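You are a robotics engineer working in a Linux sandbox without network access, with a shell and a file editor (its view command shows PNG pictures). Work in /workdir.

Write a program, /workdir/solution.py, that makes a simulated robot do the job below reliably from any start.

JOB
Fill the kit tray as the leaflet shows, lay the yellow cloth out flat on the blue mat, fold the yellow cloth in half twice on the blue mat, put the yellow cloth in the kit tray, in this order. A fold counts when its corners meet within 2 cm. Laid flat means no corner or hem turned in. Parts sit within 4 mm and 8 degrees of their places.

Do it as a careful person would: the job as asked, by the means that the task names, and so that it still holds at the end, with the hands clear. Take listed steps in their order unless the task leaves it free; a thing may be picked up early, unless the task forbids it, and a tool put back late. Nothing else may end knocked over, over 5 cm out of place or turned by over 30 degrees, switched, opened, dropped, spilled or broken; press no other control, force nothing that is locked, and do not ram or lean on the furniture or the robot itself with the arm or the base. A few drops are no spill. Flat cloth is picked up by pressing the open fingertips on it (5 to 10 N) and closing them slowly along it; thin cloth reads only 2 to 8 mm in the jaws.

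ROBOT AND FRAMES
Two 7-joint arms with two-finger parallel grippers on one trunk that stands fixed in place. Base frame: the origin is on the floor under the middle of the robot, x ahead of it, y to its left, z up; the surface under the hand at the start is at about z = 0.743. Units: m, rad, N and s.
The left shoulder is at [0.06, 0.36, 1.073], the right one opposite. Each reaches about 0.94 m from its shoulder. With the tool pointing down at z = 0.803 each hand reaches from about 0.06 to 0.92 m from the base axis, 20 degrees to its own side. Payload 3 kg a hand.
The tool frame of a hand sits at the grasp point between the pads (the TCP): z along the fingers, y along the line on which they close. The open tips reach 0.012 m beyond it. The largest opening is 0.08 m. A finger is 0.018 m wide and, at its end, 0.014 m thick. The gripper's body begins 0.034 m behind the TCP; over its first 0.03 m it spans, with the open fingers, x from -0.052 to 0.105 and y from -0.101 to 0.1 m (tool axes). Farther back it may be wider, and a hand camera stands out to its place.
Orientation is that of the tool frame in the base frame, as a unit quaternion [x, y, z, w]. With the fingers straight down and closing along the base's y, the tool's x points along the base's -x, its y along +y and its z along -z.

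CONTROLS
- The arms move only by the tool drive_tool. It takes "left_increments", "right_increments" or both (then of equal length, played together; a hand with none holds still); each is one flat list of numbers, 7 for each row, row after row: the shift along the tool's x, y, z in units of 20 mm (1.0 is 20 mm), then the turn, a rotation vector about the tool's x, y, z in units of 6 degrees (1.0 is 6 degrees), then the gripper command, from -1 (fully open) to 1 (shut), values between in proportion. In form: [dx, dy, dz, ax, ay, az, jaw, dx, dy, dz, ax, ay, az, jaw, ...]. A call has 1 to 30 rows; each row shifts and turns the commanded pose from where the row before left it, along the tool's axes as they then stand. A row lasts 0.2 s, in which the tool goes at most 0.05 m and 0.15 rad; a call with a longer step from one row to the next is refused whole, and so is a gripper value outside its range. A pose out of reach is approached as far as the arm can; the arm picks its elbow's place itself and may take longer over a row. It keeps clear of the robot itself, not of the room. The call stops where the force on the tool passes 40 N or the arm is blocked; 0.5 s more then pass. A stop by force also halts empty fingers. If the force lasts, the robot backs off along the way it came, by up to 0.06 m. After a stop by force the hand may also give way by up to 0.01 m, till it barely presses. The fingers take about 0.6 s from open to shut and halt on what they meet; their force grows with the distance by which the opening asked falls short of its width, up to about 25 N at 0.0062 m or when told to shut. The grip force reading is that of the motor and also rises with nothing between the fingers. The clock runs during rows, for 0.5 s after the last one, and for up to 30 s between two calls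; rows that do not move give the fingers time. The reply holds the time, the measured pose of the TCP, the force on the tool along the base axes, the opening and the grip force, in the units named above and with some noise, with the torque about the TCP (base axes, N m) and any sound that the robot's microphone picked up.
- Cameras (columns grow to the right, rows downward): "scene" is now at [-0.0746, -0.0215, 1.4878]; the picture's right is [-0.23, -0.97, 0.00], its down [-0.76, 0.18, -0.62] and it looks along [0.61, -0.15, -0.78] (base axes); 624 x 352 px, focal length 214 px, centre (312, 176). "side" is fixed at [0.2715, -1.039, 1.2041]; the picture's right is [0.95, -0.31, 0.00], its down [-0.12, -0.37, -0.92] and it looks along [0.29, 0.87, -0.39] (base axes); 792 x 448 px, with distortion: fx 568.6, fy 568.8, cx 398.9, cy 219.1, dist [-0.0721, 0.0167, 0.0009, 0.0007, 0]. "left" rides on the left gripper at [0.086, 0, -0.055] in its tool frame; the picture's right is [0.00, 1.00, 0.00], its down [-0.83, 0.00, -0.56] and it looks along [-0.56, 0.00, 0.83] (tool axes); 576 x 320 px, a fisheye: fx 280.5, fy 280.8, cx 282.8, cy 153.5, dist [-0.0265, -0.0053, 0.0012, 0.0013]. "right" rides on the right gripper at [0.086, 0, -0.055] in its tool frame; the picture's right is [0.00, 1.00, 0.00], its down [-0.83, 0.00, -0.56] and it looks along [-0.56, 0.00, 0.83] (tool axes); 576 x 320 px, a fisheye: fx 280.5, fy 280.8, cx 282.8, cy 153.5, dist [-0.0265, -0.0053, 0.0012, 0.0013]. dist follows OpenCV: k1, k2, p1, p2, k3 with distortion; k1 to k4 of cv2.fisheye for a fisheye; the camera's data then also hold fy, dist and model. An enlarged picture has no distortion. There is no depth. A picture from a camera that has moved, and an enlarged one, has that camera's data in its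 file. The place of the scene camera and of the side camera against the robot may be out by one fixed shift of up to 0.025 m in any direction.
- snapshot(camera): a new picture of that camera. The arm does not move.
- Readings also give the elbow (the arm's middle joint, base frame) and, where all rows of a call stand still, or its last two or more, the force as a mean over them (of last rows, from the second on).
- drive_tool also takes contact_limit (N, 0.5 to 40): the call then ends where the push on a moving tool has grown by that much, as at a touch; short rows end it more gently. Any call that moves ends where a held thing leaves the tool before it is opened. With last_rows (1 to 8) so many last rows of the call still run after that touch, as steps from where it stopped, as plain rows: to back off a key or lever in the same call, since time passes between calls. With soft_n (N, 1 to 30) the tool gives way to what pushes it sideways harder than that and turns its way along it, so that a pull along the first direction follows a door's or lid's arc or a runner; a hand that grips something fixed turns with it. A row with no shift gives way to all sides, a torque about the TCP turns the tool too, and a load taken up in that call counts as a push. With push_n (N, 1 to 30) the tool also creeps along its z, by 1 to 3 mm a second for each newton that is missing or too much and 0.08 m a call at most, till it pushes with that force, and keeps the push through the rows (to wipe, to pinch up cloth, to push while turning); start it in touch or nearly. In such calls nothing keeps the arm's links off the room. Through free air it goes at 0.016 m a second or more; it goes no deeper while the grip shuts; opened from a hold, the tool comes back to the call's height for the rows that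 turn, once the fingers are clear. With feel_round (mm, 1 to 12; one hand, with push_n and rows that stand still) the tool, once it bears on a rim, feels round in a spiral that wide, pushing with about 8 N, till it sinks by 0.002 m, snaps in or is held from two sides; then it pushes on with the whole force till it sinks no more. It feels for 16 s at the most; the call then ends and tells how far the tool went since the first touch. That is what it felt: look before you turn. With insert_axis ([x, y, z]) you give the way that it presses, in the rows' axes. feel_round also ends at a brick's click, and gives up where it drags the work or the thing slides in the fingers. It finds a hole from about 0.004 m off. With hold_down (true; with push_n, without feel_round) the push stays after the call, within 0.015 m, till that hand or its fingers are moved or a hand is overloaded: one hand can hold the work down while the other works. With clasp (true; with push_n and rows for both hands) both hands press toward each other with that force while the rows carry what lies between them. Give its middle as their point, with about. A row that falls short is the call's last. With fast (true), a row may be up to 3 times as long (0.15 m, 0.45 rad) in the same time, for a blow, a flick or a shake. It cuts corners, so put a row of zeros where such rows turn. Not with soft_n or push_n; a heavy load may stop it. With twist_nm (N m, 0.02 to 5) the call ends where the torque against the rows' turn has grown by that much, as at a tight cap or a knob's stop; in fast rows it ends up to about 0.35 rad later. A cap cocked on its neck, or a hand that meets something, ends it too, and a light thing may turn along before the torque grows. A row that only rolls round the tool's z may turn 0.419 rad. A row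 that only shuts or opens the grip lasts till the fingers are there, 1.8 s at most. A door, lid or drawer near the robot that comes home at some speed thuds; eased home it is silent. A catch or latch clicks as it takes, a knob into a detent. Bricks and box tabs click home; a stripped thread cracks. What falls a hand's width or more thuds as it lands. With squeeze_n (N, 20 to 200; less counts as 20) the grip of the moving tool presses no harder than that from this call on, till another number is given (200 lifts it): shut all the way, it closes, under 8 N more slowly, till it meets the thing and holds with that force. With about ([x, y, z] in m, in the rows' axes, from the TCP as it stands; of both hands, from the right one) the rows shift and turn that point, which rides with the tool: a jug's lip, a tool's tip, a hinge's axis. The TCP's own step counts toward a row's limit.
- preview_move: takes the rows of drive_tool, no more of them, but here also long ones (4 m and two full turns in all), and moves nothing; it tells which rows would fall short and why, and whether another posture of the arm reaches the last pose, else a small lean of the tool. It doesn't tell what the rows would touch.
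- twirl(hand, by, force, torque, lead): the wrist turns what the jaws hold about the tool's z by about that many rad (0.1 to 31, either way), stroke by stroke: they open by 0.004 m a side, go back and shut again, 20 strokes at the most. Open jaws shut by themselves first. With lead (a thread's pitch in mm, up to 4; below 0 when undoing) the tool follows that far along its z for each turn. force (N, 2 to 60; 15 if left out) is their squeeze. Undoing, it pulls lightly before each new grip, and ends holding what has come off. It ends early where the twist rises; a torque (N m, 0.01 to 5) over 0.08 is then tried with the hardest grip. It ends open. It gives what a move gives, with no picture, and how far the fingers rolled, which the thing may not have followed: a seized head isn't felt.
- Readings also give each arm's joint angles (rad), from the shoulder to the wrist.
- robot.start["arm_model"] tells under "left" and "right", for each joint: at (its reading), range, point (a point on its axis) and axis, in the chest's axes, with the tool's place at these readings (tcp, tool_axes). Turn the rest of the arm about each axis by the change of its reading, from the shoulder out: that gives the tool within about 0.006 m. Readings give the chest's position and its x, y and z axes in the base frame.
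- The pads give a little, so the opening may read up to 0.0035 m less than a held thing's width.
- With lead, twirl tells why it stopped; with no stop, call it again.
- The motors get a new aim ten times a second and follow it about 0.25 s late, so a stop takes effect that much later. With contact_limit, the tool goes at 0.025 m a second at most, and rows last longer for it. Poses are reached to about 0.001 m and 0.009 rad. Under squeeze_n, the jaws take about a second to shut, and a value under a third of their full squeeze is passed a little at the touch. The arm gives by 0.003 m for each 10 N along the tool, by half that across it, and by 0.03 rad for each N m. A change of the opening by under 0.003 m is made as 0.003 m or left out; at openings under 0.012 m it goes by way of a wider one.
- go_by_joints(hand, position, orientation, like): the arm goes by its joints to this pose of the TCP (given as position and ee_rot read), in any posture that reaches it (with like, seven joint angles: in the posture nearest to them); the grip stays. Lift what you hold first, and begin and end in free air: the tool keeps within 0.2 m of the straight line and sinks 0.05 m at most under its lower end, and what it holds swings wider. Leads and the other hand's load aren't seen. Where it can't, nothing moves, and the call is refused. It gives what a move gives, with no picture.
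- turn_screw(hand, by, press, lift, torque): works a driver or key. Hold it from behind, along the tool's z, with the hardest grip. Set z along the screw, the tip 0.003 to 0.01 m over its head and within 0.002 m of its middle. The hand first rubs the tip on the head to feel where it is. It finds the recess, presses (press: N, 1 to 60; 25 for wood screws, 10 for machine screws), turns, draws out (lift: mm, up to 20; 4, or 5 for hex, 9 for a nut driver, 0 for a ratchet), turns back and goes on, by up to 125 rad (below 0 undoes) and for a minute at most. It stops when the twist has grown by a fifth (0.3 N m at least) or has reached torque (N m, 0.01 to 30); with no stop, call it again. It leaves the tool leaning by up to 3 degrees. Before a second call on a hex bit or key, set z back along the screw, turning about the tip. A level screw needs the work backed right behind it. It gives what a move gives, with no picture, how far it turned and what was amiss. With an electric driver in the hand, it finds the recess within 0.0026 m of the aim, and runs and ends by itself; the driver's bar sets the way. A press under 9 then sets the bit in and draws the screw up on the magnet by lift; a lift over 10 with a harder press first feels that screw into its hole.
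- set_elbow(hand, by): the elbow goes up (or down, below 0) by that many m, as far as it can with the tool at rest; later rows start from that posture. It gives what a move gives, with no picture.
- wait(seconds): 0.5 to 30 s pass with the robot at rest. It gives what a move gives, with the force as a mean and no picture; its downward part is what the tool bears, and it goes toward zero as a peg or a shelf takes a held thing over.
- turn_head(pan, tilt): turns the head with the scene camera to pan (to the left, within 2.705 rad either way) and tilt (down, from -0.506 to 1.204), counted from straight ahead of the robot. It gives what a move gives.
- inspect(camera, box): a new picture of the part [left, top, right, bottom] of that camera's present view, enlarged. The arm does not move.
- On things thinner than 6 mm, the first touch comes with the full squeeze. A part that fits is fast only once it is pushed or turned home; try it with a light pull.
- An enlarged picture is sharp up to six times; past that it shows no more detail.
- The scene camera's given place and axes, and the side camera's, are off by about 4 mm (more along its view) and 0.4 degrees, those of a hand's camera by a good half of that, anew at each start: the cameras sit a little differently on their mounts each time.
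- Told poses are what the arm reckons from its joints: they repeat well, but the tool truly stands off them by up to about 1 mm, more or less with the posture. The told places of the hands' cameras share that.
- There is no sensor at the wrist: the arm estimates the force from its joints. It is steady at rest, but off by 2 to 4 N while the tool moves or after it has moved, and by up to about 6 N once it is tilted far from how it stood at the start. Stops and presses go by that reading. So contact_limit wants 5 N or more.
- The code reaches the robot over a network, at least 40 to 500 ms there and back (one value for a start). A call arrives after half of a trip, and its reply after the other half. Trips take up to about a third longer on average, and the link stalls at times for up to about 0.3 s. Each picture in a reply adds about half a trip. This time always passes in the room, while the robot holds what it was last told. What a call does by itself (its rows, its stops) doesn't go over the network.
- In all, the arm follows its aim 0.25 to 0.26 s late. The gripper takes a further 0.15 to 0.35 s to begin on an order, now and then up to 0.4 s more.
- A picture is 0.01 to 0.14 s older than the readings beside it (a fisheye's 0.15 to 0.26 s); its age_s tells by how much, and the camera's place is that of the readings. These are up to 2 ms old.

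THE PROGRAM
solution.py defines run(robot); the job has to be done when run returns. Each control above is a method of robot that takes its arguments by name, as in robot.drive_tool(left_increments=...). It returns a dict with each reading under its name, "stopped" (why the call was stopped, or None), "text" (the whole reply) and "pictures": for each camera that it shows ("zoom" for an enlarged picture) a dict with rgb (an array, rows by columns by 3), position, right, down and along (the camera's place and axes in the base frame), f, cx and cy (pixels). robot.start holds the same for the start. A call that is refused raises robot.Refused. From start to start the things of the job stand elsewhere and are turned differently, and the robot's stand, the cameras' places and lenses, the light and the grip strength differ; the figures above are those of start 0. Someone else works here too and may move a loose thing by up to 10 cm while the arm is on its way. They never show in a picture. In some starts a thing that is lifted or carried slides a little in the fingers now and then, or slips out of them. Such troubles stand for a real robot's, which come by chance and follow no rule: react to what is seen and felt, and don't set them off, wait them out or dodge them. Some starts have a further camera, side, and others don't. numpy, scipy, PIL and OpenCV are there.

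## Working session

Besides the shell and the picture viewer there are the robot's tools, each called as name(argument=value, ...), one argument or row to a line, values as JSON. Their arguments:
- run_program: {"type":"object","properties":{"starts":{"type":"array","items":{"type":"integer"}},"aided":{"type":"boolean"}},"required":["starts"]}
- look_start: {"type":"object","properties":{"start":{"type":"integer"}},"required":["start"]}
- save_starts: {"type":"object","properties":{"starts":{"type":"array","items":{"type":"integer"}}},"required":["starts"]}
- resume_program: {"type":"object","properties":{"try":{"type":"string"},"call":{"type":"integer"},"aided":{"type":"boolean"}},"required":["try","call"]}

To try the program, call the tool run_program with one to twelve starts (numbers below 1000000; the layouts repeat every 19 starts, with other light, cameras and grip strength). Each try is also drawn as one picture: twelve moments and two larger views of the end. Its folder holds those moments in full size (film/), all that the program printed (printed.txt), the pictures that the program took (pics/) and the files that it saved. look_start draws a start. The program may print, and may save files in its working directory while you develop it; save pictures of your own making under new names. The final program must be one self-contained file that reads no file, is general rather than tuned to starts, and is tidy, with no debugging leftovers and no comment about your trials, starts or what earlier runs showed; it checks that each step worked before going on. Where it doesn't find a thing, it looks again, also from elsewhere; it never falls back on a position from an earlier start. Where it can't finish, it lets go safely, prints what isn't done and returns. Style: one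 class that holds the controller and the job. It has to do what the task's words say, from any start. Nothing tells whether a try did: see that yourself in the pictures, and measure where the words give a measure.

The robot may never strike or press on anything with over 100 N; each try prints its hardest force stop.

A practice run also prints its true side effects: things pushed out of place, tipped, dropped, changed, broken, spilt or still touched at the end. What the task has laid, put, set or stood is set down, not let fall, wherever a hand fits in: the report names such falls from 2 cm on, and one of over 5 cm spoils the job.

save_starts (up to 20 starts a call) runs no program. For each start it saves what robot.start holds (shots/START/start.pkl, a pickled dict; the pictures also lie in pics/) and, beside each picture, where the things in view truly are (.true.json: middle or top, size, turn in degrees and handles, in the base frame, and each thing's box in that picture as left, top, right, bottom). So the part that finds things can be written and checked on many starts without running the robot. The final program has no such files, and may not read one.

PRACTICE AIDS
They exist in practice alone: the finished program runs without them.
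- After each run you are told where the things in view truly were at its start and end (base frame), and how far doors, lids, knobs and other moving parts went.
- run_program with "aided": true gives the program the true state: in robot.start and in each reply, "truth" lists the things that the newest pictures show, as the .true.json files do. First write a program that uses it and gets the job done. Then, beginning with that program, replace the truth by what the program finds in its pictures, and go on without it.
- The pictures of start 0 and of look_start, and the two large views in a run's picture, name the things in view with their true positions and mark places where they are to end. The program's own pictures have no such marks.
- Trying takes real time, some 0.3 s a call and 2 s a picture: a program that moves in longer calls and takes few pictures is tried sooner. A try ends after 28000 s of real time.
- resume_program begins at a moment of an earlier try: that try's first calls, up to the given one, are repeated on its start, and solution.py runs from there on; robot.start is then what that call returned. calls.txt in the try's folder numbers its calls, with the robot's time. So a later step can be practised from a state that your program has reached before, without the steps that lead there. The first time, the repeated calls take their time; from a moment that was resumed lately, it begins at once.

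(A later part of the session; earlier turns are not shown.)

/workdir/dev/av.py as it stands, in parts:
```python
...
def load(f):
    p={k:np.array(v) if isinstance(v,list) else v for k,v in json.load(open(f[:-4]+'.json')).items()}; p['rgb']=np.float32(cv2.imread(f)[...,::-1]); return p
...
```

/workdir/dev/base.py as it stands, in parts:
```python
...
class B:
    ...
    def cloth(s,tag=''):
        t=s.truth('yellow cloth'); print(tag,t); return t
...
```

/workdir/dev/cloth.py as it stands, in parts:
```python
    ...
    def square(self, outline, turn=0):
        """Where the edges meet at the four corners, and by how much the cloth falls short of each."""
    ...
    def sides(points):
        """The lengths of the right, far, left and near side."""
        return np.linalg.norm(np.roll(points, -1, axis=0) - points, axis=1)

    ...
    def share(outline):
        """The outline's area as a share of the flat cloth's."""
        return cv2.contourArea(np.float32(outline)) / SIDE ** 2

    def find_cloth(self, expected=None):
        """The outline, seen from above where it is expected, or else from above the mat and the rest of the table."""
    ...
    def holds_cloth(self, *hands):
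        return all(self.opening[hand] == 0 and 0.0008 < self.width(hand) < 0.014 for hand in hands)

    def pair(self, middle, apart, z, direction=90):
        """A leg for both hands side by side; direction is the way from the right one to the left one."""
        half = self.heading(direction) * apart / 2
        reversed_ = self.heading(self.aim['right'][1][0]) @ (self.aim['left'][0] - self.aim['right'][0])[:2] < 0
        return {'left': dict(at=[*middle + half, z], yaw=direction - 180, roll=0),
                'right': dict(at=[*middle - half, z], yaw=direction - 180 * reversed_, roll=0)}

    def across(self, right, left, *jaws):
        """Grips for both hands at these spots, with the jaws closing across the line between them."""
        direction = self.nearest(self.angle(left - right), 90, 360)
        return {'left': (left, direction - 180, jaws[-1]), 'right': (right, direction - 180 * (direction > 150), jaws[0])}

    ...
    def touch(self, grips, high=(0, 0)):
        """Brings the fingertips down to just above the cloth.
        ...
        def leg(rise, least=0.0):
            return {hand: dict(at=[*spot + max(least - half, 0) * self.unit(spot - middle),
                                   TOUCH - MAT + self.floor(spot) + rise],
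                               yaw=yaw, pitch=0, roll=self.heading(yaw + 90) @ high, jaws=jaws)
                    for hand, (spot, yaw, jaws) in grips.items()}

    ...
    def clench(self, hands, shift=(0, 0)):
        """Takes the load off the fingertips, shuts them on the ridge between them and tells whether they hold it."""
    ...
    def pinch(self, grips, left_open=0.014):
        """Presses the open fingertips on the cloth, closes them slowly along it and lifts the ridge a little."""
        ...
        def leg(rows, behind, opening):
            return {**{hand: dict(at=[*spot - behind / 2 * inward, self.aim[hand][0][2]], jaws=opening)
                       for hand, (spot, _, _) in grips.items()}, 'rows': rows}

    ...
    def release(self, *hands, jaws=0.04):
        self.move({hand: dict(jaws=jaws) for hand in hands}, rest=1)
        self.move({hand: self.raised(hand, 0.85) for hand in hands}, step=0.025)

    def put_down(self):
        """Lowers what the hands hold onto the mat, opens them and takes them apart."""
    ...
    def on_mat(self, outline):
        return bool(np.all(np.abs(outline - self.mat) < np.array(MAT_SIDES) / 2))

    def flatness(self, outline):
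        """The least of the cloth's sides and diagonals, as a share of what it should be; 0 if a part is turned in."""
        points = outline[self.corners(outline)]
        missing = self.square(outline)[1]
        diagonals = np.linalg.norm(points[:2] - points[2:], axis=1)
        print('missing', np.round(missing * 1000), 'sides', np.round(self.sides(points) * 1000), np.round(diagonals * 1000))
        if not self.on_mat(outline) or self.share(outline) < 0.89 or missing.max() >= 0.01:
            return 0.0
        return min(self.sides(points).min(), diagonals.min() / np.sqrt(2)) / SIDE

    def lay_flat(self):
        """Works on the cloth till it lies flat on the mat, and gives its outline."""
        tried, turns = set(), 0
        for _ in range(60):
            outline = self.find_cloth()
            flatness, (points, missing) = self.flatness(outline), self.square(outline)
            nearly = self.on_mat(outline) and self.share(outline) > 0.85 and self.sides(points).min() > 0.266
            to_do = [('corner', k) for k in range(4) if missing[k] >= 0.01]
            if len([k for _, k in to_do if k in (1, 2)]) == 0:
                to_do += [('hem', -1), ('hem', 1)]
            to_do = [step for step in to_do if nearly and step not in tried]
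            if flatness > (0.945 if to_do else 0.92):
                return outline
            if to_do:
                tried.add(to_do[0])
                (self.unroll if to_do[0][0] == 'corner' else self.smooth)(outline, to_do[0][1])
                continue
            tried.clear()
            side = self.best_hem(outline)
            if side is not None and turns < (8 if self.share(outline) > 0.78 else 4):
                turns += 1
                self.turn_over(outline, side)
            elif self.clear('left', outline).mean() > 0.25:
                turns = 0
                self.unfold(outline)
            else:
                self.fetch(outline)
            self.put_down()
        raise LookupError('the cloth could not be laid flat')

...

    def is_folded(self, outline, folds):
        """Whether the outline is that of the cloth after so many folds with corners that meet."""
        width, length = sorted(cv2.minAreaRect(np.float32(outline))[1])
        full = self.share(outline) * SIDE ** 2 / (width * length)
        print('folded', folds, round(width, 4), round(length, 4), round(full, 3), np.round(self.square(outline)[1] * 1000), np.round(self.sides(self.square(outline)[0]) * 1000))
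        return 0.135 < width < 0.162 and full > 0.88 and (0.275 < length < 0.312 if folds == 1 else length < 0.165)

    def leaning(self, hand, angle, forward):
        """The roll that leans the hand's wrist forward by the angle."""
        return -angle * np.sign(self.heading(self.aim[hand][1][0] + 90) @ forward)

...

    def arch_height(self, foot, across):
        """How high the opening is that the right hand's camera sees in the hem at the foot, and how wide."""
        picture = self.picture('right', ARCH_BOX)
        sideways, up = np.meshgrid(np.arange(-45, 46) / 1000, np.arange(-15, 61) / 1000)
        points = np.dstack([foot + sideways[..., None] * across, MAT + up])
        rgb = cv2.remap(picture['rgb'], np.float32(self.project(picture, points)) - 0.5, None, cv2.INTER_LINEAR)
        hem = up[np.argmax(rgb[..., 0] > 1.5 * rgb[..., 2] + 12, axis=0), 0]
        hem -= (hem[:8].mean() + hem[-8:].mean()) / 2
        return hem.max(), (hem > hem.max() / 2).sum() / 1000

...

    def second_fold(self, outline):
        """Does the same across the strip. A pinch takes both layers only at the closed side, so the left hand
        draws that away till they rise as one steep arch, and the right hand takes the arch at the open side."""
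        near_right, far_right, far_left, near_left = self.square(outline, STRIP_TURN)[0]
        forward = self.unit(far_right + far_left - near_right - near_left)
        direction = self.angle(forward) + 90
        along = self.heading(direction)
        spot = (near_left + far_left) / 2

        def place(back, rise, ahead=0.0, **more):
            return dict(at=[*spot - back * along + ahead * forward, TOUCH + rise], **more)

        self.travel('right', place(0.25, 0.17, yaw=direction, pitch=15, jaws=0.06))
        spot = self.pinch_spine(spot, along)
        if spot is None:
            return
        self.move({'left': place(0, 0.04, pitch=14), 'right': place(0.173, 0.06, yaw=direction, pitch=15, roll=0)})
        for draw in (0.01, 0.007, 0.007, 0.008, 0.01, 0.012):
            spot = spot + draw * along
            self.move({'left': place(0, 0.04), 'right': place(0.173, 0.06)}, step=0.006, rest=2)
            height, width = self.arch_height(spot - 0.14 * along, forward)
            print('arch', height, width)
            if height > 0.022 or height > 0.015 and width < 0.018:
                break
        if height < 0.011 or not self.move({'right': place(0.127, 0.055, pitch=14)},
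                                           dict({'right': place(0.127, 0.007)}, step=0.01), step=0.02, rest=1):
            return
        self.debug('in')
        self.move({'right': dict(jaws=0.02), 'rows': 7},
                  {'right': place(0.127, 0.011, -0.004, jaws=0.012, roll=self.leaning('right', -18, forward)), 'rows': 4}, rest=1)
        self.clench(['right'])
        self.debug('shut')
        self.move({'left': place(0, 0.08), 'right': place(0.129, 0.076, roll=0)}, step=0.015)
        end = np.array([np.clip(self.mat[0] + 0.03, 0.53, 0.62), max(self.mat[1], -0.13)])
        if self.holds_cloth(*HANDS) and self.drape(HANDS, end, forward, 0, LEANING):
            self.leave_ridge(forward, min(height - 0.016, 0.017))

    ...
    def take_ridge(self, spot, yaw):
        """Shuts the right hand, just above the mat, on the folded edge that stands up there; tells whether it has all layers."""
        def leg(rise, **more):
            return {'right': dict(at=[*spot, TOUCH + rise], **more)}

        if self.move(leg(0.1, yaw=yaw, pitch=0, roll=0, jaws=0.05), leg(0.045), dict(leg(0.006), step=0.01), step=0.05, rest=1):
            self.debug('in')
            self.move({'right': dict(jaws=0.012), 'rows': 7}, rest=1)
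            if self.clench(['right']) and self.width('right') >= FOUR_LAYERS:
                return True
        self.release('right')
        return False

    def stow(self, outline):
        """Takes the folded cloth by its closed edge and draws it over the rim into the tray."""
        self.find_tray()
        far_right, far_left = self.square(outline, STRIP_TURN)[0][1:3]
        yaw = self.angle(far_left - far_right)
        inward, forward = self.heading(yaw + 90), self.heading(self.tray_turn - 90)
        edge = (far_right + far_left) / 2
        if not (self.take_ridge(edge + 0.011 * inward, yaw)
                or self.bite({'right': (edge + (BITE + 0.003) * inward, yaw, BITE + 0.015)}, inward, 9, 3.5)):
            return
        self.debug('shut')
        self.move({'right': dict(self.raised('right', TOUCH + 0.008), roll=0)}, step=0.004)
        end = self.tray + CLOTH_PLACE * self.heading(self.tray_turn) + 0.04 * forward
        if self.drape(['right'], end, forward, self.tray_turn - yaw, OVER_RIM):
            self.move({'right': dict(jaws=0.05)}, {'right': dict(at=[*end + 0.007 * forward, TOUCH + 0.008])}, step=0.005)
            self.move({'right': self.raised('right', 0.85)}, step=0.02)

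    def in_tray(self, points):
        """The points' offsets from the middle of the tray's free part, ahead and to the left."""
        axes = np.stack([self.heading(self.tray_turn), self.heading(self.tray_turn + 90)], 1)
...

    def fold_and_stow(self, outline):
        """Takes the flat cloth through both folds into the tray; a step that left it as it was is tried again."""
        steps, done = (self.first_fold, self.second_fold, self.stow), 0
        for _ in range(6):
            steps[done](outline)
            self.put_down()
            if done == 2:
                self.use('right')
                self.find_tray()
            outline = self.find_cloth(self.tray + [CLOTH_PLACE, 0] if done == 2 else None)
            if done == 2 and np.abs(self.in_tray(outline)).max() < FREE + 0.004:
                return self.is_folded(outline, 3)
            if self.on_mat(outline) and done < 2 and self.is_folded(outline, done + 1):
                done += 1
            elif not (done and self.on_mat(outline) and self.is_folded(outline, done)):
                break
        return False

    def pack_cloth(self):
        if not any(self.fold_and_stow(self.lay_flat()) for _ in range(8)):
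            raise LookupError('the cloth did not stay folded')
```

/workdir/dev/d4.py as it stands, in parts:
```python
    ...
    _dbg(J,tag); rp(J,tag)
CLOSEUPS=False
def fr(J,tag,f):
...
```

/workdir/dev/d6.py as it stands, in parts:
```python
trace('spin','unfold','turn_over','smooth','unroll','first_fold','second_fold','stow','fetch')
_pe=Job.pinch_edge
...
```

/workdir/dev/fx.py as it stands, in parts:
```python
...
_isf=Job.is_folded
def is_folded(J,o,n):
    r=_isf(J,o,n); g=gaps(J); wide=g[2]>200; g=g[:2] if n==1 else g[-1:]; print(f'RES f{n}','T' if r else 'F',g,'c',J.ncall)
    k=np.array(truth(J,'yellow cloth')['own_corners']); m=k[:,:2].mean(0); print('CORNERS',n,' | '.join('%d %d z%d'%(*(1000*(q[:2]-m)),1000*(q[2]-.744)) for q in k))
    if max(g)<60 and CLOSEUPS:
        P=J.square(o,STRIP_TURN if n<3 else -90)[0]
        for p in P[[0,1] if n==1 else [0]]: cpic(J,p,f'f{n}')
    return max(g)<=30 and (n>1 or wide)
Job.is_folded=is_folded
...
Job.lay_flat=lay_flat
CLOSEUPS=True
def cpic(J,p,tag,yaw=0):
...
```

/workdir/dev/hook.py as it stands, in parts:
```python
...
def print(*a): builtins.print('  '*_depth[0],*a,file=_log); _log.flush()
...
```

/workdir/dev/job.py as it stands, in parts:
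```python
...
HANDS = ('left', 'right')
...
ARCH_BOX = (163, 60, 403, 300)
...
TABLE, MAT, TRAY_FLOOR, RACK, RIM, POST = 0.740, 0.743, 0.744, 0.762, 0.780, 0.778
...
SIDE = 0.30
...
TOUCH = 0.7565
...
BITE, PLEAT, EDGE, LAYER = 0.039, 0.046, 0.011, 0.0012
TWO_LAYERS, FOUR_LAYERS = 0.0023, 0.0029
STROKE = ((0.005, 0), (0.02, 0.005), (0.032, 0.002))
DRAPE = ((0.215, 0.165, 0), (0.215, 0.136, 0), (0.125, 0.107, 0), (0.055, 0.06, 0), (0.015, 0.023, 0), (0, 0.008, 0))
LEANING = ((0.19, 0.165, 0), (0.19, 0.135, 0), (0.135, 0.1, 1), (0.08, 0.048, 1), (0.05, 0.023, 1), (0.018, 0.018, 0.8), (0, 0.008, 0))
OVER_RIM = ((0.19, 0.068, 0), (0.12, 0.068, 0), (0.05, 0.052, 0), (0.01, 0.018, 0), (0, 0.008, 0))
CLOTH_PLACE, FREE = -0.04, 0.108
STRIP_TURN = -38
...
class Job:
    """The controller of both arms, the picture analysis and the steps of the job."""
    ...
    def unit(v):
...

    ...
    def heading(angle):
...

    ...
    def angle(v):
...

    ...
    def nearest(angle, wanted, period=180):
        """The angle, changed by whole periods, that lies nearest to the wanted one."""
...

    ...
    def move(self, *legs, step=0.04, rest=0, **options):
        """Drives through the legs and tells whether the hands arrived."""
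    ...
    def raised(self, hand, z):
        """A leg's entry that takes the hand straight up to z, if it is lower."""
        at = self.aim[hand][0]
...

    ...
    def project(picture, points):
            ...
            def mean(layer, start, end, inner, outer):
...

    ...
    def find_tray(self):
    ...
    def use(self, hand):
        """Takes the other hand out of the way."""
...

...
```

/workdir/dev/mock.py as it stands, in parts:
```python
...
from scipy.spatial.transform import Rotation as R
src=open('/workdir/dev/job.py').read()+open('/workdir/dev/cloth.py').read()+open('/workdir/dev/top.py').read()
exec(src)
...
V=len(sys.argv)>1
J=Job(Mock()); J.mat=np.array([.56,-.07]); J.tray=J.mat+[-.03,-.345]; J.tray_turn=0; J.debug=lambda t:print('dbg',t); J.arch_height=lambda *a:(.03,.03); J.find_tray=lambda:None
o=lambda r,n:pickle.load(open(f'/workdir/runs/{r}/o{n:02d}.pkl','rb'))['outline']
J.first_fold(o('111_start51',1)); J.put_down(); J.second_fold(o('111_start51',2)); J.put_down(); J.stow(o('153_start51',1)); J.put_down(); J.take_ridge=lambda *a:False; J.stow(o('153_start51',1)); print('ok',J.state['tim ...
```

```bash
cd /workdir; ls runs/155_start95/pics | tail -22 | tr '\n' ' '; echo; ls runs/155_start91/pics | tail -22| tr '\n' ' '; echo; grep -n -E 'pinch ->|arch' runs/155_start9[159]/log.txt | tail -42 | cut -c1-100; grep -n -E 'SHORT' runs/155_start9[1248]/log.txt | cut -c1-300; cat dev/pm.py
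```

```text
238_zoom.json 238_zoom.png 239_scene.json 239_scene.png 248_zoom.json 248_zoom.png 251_zoom.json 251_zoom.png 253_zoom.json 253_zoom.png 255_zoom.json 255_zoom.png 257_zoom.json 257_zoom.png 259_zoom.json 259_zoom.png 260_scene.json 260_scene.png 270_zoom.json 270_zoom.png 273_zoom.json 273_zoom.png 
226_zoom.json 226_zoom.png 229_scene.json 229_scene.png 232_scene.json 232_scene.png 233_zoom.json 233_zoom.png 237_scene.json 237_scene.png 238_zoom.json 238_zoom.png 243_scene.json 243_scene.png 250_zoom.json 250_zoom.png 252_zoom.json 252_zoom.png 254_zoom.json 254_zoom.png 258_zoom.json 258_zoom.png 
runs/155_start91/log.txt:81:   arch 0.0123125 0.035
runs/155_start91/log.txt:82:   arch 0.01725 0.034
runs/155_start91/log.txt:83:   arch 0.021750000000000002 0.033
runs/155_start95/log.txt:11:   pinch -> True [0.0016]
runs/155_start95/log.txt:15:   pinch -> True [0.0022]
runs/155_start95/log.txt:20:   pinch -> True [0.0019]
runs/155_start95/log.txt:30:   pinch -> True [0.0026, 0.0019]
runs/155_start95/log.txt:47:   pinch -> True [0.0022, 0.0022]
runs/155_start95/log.txt:64:   pinch -> True [0.0019, 0.0019]
runs/155_start95/log.txt:76:   pinch -> True [0.0032]
runs/155_start95/log.txt:77:   arch 0.008937500000000001 0.006
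runs/155_start95/log.txt:78:   arch 0.007125 0.005
runs/155_start95/log.txt:79:   arch 0.008312499999999999 0.007
runs/155_start95/log.txt:80:   arch 0.01125 0.003
runs/155_start95/log.txt:81:   arch 0.0038125000000000004 0.005
runs/155_start95/log.txt:82:   arch 0.006 0.006
runs/155_start95/log.txt:95:   pinch -> True [0.0026]
runs/155_start95/log.txt:96:   arch 0.011062500000000001 0.015
runs/155_start95/log.txt:97:   arch 0.0114375 0.013
runs/155_start95/log.txt:98:   arch 0.006687499999999999 0.017
runs/155_start95/log.txt:99:   arch 0.0073124999999999996 0.012
runs/155_start95/log.txt:100:   arch 0.008125000000000002 0.015
runs/155_start95/log.txt:101:   arch 0.0094375 0.013
runs/155_start99/log.txt:11:   pinch -> True [0.0018]
runs/155_start99/log.txt:15:   pinch -> True [0.0018]
runs/155_start99/log.txt:19:   pinch -> True [0.0018]
runs/155_start99/log.txt:24:   pinch -> True [0.002]
runs/155_start99/log.txt:38:   pinch -> True [0.0057, 0.0033]
runs/155_start99/log.txt:55:   pinch -> True [0.0022, 0.0022]
runs/155_start99/log.txt:67:   pinch -> True [0.0022]
runs/155_start99/log.txt:69:   pinch -> True [0.0022]
runs/155_start99/log.txt:71:   pinch -> True [0.0022]
runs/155_start99/log.txt:84:   pinch -> False [0.0]
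runs/155_start99/log.txt:86:   pinch -> False [0.0]
runs/155_start99/log.txt:88:   pinch -> False [0.0]
runs/155_start99/log.txt:101:   pinch -> True [0.0035]
runs/155_start99/log.txt:102:   arch 0.016375 0.033
runs/155_start99/log.txt:103:   arch 0.0165625 0.034
runs/155_start99/log.txt:104:   arch 0.016187499999999994 0.036
runs/155_start99/log.txt:105:   arch 0.015875 0.031
runs/155_start99/log.txt:106:   arch 0.017625000000000002 0.025
runs/155_start99/log.txt:107:   arch 0.0175 0.023
runs/155_start91/log.txt:66:   SHORT {left:{at:(0.5792,0.1693,0.7609)},right:{at:(0.79,0.002717,0.7609)}} [0.5717, 0.1599, 0.764] [0.7793, -0.0113, 0.7623]
runs/155_start92/log.txt:88:   SHORT {left:{at:(0.5766,0.1857,0.7609)},right:{at:(0.7915,0.01594,0.7609)}} [0.5643, 0.1704, 0.761] [0.7765, -0.0051, 0.7603]
runs/155_start94/log.txt:81:   SHORT {left:{at:(0.5767,0.1812,0.7609)},right:{at:(0.7945,0.01212,0.7609)}} [0.5655, 0.1655, 0.7615] [0.778, -0.007, 0.7592]
runs/155_start98/log.txt:55:   SHORT {left:{at:(0.5747,0.1797,0.7609)},right:{at:(0.7932,0.01382,0.7609)}} [0.563, 0.1642, 0.7614] [0.7774, -0.0061, 0.7607]
import sys,glob,cv2,numpy as np
w,per=int(sys.argv[1]),int(sys.argv[2]); ims=[cv2.imread(f) for f in sys.argv[3:]]
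ims=[cv2.putText(cv2.resize(i,(w,int(w*i.shape[0]/i.shape[1])),interpolation=cv2.INTER_AREA),f.split('/')[-1][:-4],(4,18),0,0.6,(0,0,255),2) for i,f in zip(ims,sys.argv[3:])]
H=max(i.shape[0] for i in ims); ims=[np.pad(i,((0,H-i.shape[0]+4),(0,2),(0,0))) for i in ims]; ims+=[np.zeros_like(ims[0])]*(-len(ims)%per)
cv2.imwrite('/workdir/dev/m.png',np.vstack([np.hstack(ims[i:i+per]) for i in range(0,len(ims),per)]))
```

```bash
cd /workdir; python3 - <<'E'
import glob,json,cv2
def arch(s):
    fs=[]
    for f in sorted(glob.glob(f'runs/155_start{s}/pics/*_zoom.png')):
        j=json.load(open(f[:-3]+'json')); im=cv2.imread(f)
        if j['position'][2]<0.9 and abs(j['along'][2]+0.656)<0.02 and j['position'][2]>0.83: fs.append(f)
    return fs
a=arch(95); b=arch(91); c=arch(99)
L=[a[0],a[2],a[5],a[6],a[9],b[0],b[2],b[4],b[5],'runs/155_start91/s01.png','runs/155_start91/s02.png',c[0],c[3],arch(100)[0],arch(92)[0],arch(93)[0],arch(94)[0],arch(94)[2]]
open('/tmp/l','w').write(' '.join(L))
E
python3 dev/pm.py 280 6 $(cat /tmp/l)
```

```text
(no output)
```

View /workdir/dev/m.png

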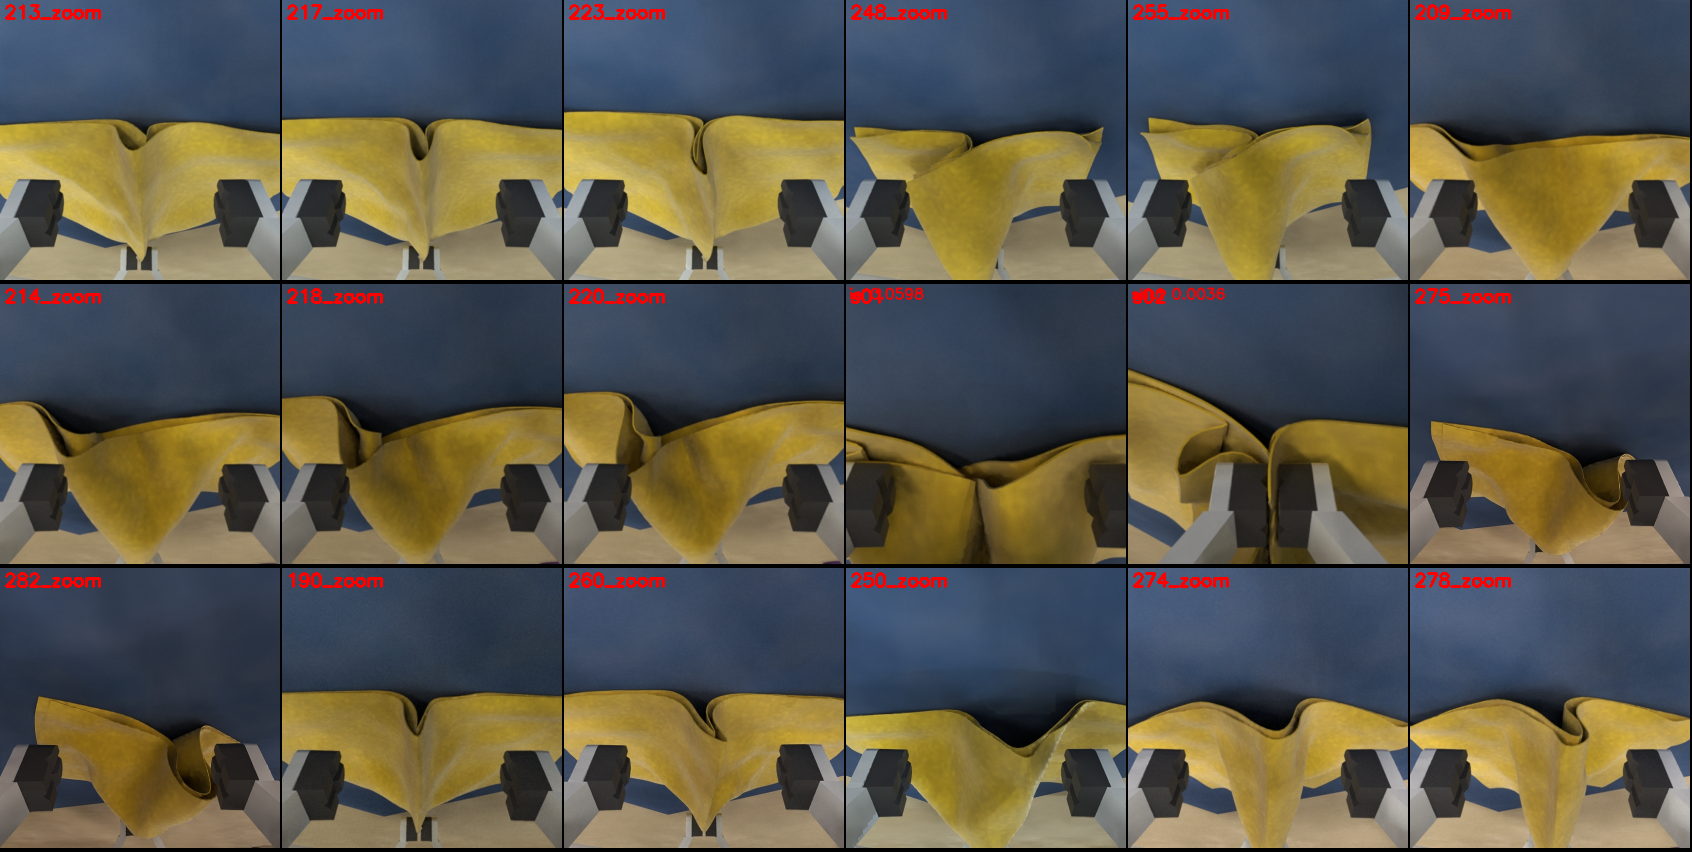

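```bash
cd /workdir; for s in 98 89 94 96; do ls runs/155_start$s/v*.png | tail -5 | tr '\n' ' '; ls runs/155_start$s/s*.png | tr '\n' ' '; echo; done; grep -A14 'stow arr' runs/155_start98/log.txt | cut -c1-170; f(){ n=$(grep -B3 "folded $2" runs/155_start$1/log.txt | grep VIEW | tail -1 | awk '{printf "%02d",$2}'); echo runs/155_start$1/v$n.png; }; python3 dev/pm.py 280 6 $(f 98 2) runs/155_start98/s0[4-8].png $(f 98 3) $(f 89 2) runs/155_start89/s0[5-7].png $(f 89 3) $(f 94 2) $(f 94 3) $(f 96 2) $(f 96 3) $(f 100 2) runs/155_start100/s03.png
```

```text
runs/155_start98/v10.png runs/155_start98/v11.png runs/155_start98/v12.png runs/155_start98/v13.png runs/155_start98/v14.png runs/155_start98/s01.png runs/155_start98/s02.png runs/155_start98/s03.png runs/155_start98/s04.png runs/155_start98/s05.png runs/155_start98/s06.png runs/155_start98/s07.png 
runs/155_start89/v16.png runs/155_start89/v17.png runs/155_start89/v18.png runs/155_start89/v19.png runs/155_start89/v20.png runs/155_start89/s01.png runs/155_start89/s02.png runs/155_start89/s03.png runs/155_start89/s04.png runs/155_start89/s05.png runs/155_start89/s06.png runs/155_start89/s07.png 
runs/155_start94/v14.png runs/155_start94/v15.png runs/155_start94/v16.png runs/155_start94/v17.png runs/155_start94/v18.png runs/155_start94/s01.png runs/155_start94/s02.png runs/155_start94/s03.png runs/155_start94/s04.png runs/155_start94/s05.png 
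runs/155_start96/v09.png runs/155_start96/v10.png runs/155_start96/v11.png runs/155_start96/v12.png runs/155_start96/v13.png runs/155_start96/s01.png runs/155_start96/s02.png runs/155_start96/s03.png runs/155_start96/s04.png runs/155_start96/s05.png runs/155_start96/s06.png runs/155_start96/s07.png 
 stow arr(286, 2) t=412 c=182
   ~ 194 {'push_n': 9}  r[0.6192, -0.0249, 0.7572] F[1.9, -5.4, 7.9] w0.0146
   jam [0.007]
   pinch -> True [0.0031]
   DBG shut fwd [-105. -114. -116. -109.] side [-66. -65. -65. -68.] z [ 0.  3.  6. 12.] gap 11 [0.0031]
   DBG up fwd [ -95. -102. -104.  -99.] side [-24. -19. -18. -24.] z [ 0.  5.  7. 11.] gap 11 [0.0029]
   DBG lean 25
   DBG down fwd [-125. -133. -127. -115.] side [-60. -48. -30. -37.] z [ 1.  9. 13. 22.] gap 30 [0.0031]
 VIEW 12 sm1 c=214 area 0.249 (0.26, [14, 14, 19, 25, 30, 20], 0.774) j3 0.016 -0.014
 folded 3 0.154 0.1653 0.882 [ 6.  6. 23.  9.] [143. 143. 175. 157.]
 RES f3 F [30] c 214
 CORNERS 3 -16 0 z1 | -4 7 z9 | 13 2 z13 | 6 -9 z23
 RES done
 VIEW 13 sm1 c=220 area 0.158 (0.26, [14, 14, 19, 25, 30, 20], 0.774) j3 0.016 0.421
 VIEW 14 sm1 c=223 area 0.248 (0.26, [14, 14, 19, 25, 30, 20], 0.774) j3 0.016 0.023
```

View /workdir/dev/m.png

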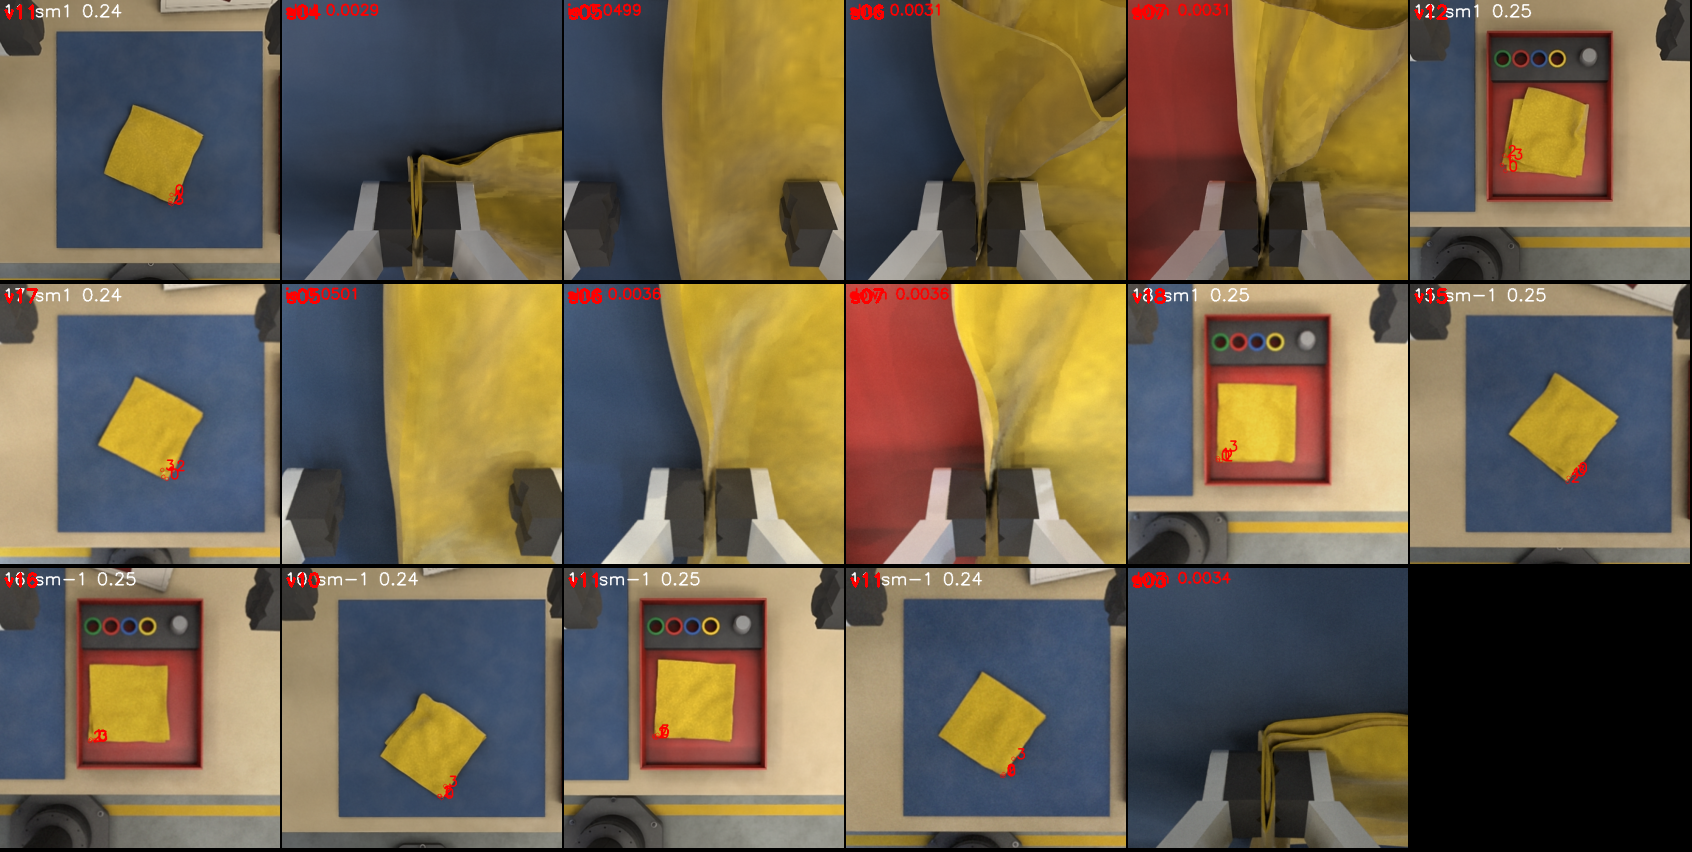

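```bash
cd /workdir; python3 - <<'E'
import glob,re,pickle,numpy as np
for d in sorted(glob.glob('runs/155_start*')+glob.glob('runs/144_start*')):
    L=open(d+'/log.txt').read().split('\n')
    for i,l in enumerate(L):
        if 'RES flat' in l:
            m=[x for x in L[:i] if 'missing' in x][-1].strip(); v=int([x for x in L[:i] if 'VIEW' in x][-1].split()[1])
            k=np.array(pickle.load(open(f'{d}/o{v:02d}.pkl','rb'))['truth']['own_corners']); c=k[:,:2].mean(0); a=np.degrees(np.arctan2(*(k[:,1::-1]-c[::-1]).T)); k=k[np.argsort(a)]
            f=[x for x in L[i:] if 'RES f1' in x][:1]
            print(d[5:],m,'z',np.round((k[:,2]-.744)*1000),l.strip()[8:22],f and f[0].strip()[7:18])
E
```

```text
144_start77 missing [-3.  3. -1.  2.] sides [291. 290. 291. 285.] [405. 414.] z [0. 7. 7. 0.]  0.96 288 407  F [251, 255
144_start77 missing [ 1.  2. -3.  2.] sides [292. 285. 290. 293.] [413. 406.] z [0. 1. 4. 0.]  0.99 286 411  T [6, 10] c
144_start81 missing [ 2.  4. -0.  3.] sides [290. 288. 288. 289.] [406. 411.] z [0. 8. 6. 0.]  0.99 289 410  T [8, 27] c
144_start82 missing [3. 1. 6. 1.] sides [290. 290. 287. 290.] [416. 402.] z [ 0. 13.  5.  0.]  0.98 289 404  T [6, 8] c 
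144_start83 missing [ 2.  5.  4. -4.] sides [287. 278. 282. 282.] [388. 410.] z [10.  0.  0.  0.]  0.95 282 391  T [18, 25] 
144_start84 missing [ 3. -4.  0. -1.] sides [281. 289. 283. 284.] [398. 406.] z [0. 7. 8. 1.]  0.97 285 402  T [12, 19] 
144_start85 missing [ 4. -1.  7.  5.] sides [276. 286. 288. 288.] [403. 401.] z [ 3. 17.  0.  7.]  0.98 272 398  T [16, 17] 
144_start86 missing [-1.  1.  6. -2.] sides [289. 278. 286. 278.] [396. 404.] z [ 6.  0. 14.  0.]  0.96 266 395  T [5, 13] c
144_start87 missing [ 2.  6. -0.  3.] sides [288. 296. 294. 290.] [417. 408.] z [ 0. 13.  6.  4.]  0.99 286 406  T [4, 11] c
144_start88 missing [ 5.  1. 10.  3.] sides [292. 286. 289. 290.] [404. 415.] z [ 1. 16.  1.  0.]  0.98 286 410  T [5, 5] c 
155_start100 missing [-0.  7.  3.  6.] sides [286. 290. 291. 289.] [408. 408.] z [ 1. 17. 10.  0.]  0.98 281 406  T [2, 4] c 
155_start89 missing [ 2.  4.  3. 10.] sides [291. 296. 282. 291.] [414. 407.] z [ 2. 10.  8.  8.]  0.99 280 397  T [3, 15] c
155_start90 missing [ 3.  1. -0.  1.] sides [292. 298. 295. 283.] [404. 421.] z [0. 9. 8. 4.]  1.0 284 404 t T [7, 14] c
155_start91 missing [2. 5. 2. 6.] sides [290. 296. 281. 283.] [401. 411.] z [ 0. 14.  0.  0.]  0.98 285 407  T [3, 5] c 
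155_start92 missing [4. 1. 5. 1.] sides [291. 288. 288. 290.] [405. 413.] z [ 0.  8. 14.  8.]  1.0 288 407 t T [3, 6] c 
155_start93 missing [ 2. -1.  7.  2.] sides [288. 285. 286. 291.] [402. 411.] z [ 1.  9. 12.  0.]  0.99 284 403  T [3, 6] c 
155_start94 missing [ 4. -4.  3.  4.] sides [287. 287. 289. 291.] [412. 404.] z [ 5. 14.  9.  0.]  0.98 283 401  T [5, 5] c 
155_start95 missing [3. 1. 0. 5.] sides [290. 292. 283. 287.] [410. 404.] z [1. 9. 6. 9.]  0.99 287 405  T [5, 8] c 
155_start96 missing [4. 3. 1. 4.] sides [294. 292. 291. 287.] [405. 418.] z [ 0.  9. 11.  5.]  0.98 290 406  T [3, 8] c 
155_start98 missing [4. 2. 3. 2.] sides [293. 288. 287. 290.] [411. 408.] z [0. 9. 0. 6.]  0.99 291 409  T [7, 9] c 
155_start99 missing [3. 4. 4. 5.] sides [288. 287. 287. 289.] [402. 412.] z [ 0.  8.  6. 15.]  0.98 289 409  T [2, 5] c 
```

```bash
cd /workdir; cp dev/cloth.py dev/cloth_old13.py; cp dev/job.py dev/job_old13.py; python3 - <<'E'
def rep(f,a,b):
    s=open(f).read(); assert s.count(a)==1,(a,s.count(a)); open(f,'w').write(s.replace(a,b))
def between(f,a,b,new):
    s=open(f).read(); i=s.index(a); j=s.index(b,i); open(f,'w').write(s[:i]+new+s[j:])
c,j='dev/cloth.py','dev/job.py'
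between(j,"LEANING = ","OVER_RIM","LEANING = ((0.25, 0.165, 0), (0.25, 0.13, 1), (0.1, 0.08, 1), (0.05, 0.04, 1), (0.018, 0.018, 0.8), (0, 0.008, 0))\n")
rep(j,"TWO_LAYERS, FOUR_LAYERS = 0.0023, 0.0029","TWO_LAYERS, FOUR_LAYERS = 0.0021, 0.0024\nTURNED_IN = np.array([0.0075, 0.01, 0.01, 0.0075])")
rep(c,"or missing.max() >= 0.01:","or np.any(missing >= TURNED_IN):")
rep(c,"if missing[k] >= 0.01]","if missing[k] >= TURNED_IN[k]]")
between(c,"    def is_folded","    def leaning",'''    def is_folded(self, outline, folds, slack=0.0):
        """Whether the outline is that of the cloth after so many folds with corners that meet."""
        width, length = sorted(cv2.minAreaRect(np.float32(outline))[1])
        full = self.share(outline) * SIDE ** 2 / (width * length)
        print('folded', folds, round(width, 4), round(length, 4), round(full, 3), np.round(self.square(outline)[1] * 1000), np.round(self.sides(self.square(outline)[0]) * 1000))
        if folds == 1:
            return 0.146 < width < 0.155 and 0.29 < length < 0.3035 and full > 0.945
        return width > 0.14 and length < 0.156 + slack and full > 0.94 - slack

''')
between(c,"    def arch_height","    def second_fold",'''    def see_arch(self, foot, across):
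        """The height, the width and the sideways offset of the opening that the right hand's camera sees in the hem."""
        picture = self.picture('right', ARCH_BOX)
        sideways, up = np.meshgrid(np.arange(-45, 46) / 1000, np.arange(-15, 61) / 1000)
        points = np.dstack([foot + sideways[..., None] * across, MAT + up])
        rgb = cv2.remap(picture['rgb'], np.float32(self.project(picture, points)) - 0.5, None, cv2.INTER_LINEAR)
        hem = up[np.argmax(rgb[..., 0] > 1.5 * rgb[..., 2] + 12, axis=0), 0]
        hem -= (hem[:8].mean() + hem[-8:].mean()) / 2
        opening = sideways[0, hem >= hem.max() / 2]
        return hem.max(), len(opening) / 1000, opening.mean()

    def pinch_spine(self, edge, along):
        """Pinches both layers of the strip at its closed side with the left hand, and gives the spot or None."""
        for inset, least in ((0.008, TWO_LAYERS), (0.003, 0.0)):
            spot = edge - inset * along
            if self.pinch({'left': (spot, self.angle(along) - 180, 0.05)}, 0.018) and self.width('left') >= least:
                return spot
            self.move({'left': dict(at=[*spot, TOUCH + 0.004])}, step=0.015)
            self.release('left')
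        return None

    def stretch(self, outline):
        """Presses on both ends of the strip and draws a ridge out of it."""
        near_right, far_right, far_left, near_left = self.square(outline, STRIP_TURN)[0]
        near, far = (near_right + near_left) / 2, (far_right + far_left) / 2
        direction = self.nearest(self.angle(near - far), 90, 360)
        inset = 0.03 * self.heading(direction)
        if self.touch(self.across(far + inset, near - inset, 0.06)):
            self.move({'left': {}, 'right': {}, 'rows': 5},
                      self.pair((near + far) / 2, SIDE - 0.056, self.aim['left'][0][2], direction), step=0.005, push_n=5)
        self.move({hand: self.raised(hand, 0.83) for hand in HANDS})

''')
between(c,"            height, width = self.arch_height","                                           dict({'right': place(0.127, 0.007)}",'''            height, width, offset = self.see_arch(spot - 0.14 * along, forward)
            print('arch', height, width, offset)
            if height > 0.005 and width < 0.012:
                height = max(height, 0.021)
            if height > 0.022 or height > 0.015 and width < 0.018 or height > 0.01 and abs(offset) > 0.02:
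                break
        if height < 0.011 or abs(offset) > 0.02:
            return
        if not self.move({'right': place(0.127, 0.055, pitch=14)},
''')
rep(c,"                                           dict({'right': place(0.127, 0.007)}, step=0.01), step=0.02, rest=1):","                         dict({'right': place(0.127, 0.007)}, step=0.01), step=0.02, rest=1):")
rep(c,"dict(leg(0.006), step=0.01), step=0.05, rest=1):","dict(leg(0.005), step=0.01), step=0.05, rest=1):")
rep(c,"            if self.clench(['right']) and self.width('right') >= FOUR_LAYERS:","            self.clench(['right'])\n            print('DBG ridge', self.width('right'))\n            if self.holds_cloth('right') and self.width('right') >= FOUR_LAYERS:")
rep(c,"+ 0.04 * forward\n","+ 0.052 * forward\n")
rep(c,"self.move({'right': dict(jaws=0.05)}, {'right': dict(at=[*end + 0.007 * forward, TOUCH + 0.008])}, step=0.005)","self.move({'right': dict(jaws=0.04)}, {'right': dict(at=[*end + 0.007 * forward, TOUCH + 0.008])}, step=0.005)")
between(c,"    def fold_and_stow","    def pack_cloth",'''    def after(self, step, outline):
        """Does a step on the cloth, lets go of it and gives its new outline."""
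        step(outline)
        self.put_down()
        return self.find_cloth()

    def fold_and_stow(self, outline):
        """Takes the flat cloth through both folds into the tray, and tells whether it lies there as it should."""
        outline = self.after(self.first_fold, outline)
        for _ in range(3):
            if not (self.on_mat(outline) and self.is_folded(outline, 1)):
                return False
            outline = self.after(self.second_fold, outline)
            if self.share(outline) < 0.33:
                break
            outline = self.after(self.stretch, outline)
        for _ in range(3):
            if not (self.on_mat(outline) and self.is_folded(outline, 2)):
                return False
            self.stow(outline)
            self.put_down()
            self.use('right')
            self.find_tray()
            outline = self.find_cloth(self.tray + [CLOTH_PLACE, 0])
            if np.abs(self.in_tray(outline)).max() < FREE + 0.004:
                return self.is_folded(outline, 3, 0.004)
        return False

''')
rep('dev/fx.py',"def is_folded(J,o,n):\n    r=_isf(J,o,n);","def is_folded(J,o,n,*a):\n    r=_isf(J,o,n,*a);")
rep('dev/fx.py',"return max(g)<=30 and (n>1 or wide)","return max(g)<=(30 if n==1 else 45) and (n>1 or wide)")
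rep('dev/fx.py',"CLOSEUPS=True","CLOSEUPS=False")
rep('dev/fx.py',"'stow','fetch')","'stow','fetch','stretch')")
rep('dev/mock.py',"J.arch_height=lambda *a:(.03,.03)","J.see_arch=lambda *a:(.03,.03,0)")
rep('dev/mock.py',"print('ok'","J.put_down(); J.stretch(o('111_start51',2)); print('ok'")
E
python3 dev/mock.py v | tail -7; python3 - <<'E'
import glob,json,cv2,numpy as np
exec(open('/workdir/dev/job.py').read()+open('/workdir/dev/cloth.py').read())
for s in (95,91,93,94,100,92,89,90,96,98):
    out=[]
    for f in sorted(glob.glob(f'/workdir/runs/155_start{s}/pics/*_zoom.png')):
        j=json.load(open(f[:-3]+'json'))
        if 0.83<j['position'][2]<0.9 and abs(j['along'][2]+0.656)<0.02:
            pic={k:np.array(v) if isinstance(v,list) else v for k,v in j.items()}; pic['rgb']=np.float32(cv2.imread(f)[...,::-1])
            J=Job.__new__(Job); J.picture=lambda *a:pic; al=J.unit(pic['along'][:2]); foot=pic['position'][:2]+al*(0.0973+0.033)
            out.append(np.round(1000*np.array(J.see_arch(foot,J.heading(J.angle(al)-90)))).astype(int).tolist())
    print(s,out[:7])
E
```

```text
26.8 [0.529 0.133 0.9  ] [ 0.741 -0.033  0.9  ] {'left': np.float64(0.05), 'right': np.float64(0.06)}
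31.5 [ 0.596 -0.024  0.759] [ 0.448 -0.215  0.926] {'left': np.float64(0.05), 'right': np.float64(0.06)}
34.8 [ 0.596 -0.024  0.759] [ 0.448 -0.215  0.926] {'left': np.float64(0.018), 'right': np.float64(0.06)}
36.7 [ 0.596 -0.024  0.76 ] [ 0.448 -0.215  0.926] {'left': 0.0035, 'right': np.float64(0.06)}
37.8 [ 0.596 -0.024  0.786] [ 0.448 -0.215  0.926] {'left': 0.0035, 'right': np.float64(0.06)}
39.3 [ 0.596 -0.024  0.796] [ 0.49  -0.16   0.816] {'left': 0.0035, 'right': np.float64(0.06)}
40.8 [ 0.602 -0.016  0.796] [ 0.496 -0.152  0.816] {'left': 0.0035, 'right': np.float64(0.06)}
95 [[8, 7, -2], [7, 4, -2], [9, 7, -1], [10, 5, -1], [4, 9, -20], [6, 12, -2], [12, 13, 2]]
91 [[4, 29, 31], [7, 33, 29], [8, 35, 26], [13, 35, 22], [17, 35, 20], [23, 36, 16]]
93 [[19, 32, -18], [26, 32, -14]]
94 [[18, 26, 0], [21, 18, -3], [17, 12, -2]]
100 [[20, 8, 0]]
92 [[20, 7, 2]]
89 [[27, 18, -4]]
90 [[17, 20, -2], [20, 16, -2]]
96 [[24, 25, -10]]
98 [[27, 21, -1]]Traceback (most recent call last):
  File "<stdin>", line 100, in <module>
  File "<stdin>", line 2, in rep
AssertionError: ("'stow','fetch')", 0)
Traceback (most recent call last):
  File "/workdir/dev/mock.py", line 29, in <module>
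    J.first_fold(o('111_start51',1)); J.put_down(); J.second_fold(o('111_start51',2)); J.put_down(); J.stow(o('153_start51',1)); J.put_down(); J.take_ridge=lambda *a:False; J.stow(o('153_start51',1)); print('ok',J.state['time'])
                                                    ~~~~~~~~~~~~~^^^^^^^^^^^^^^^^^^^^
  File "<string>", line 1214, in second_fold
  File "<string>", line 1164, in see_arch
  File "<string>", line 210, in picture
  File "<string>", line 94, in call
AttributeError: 'Mock' object has no attribute 'inspect'
```

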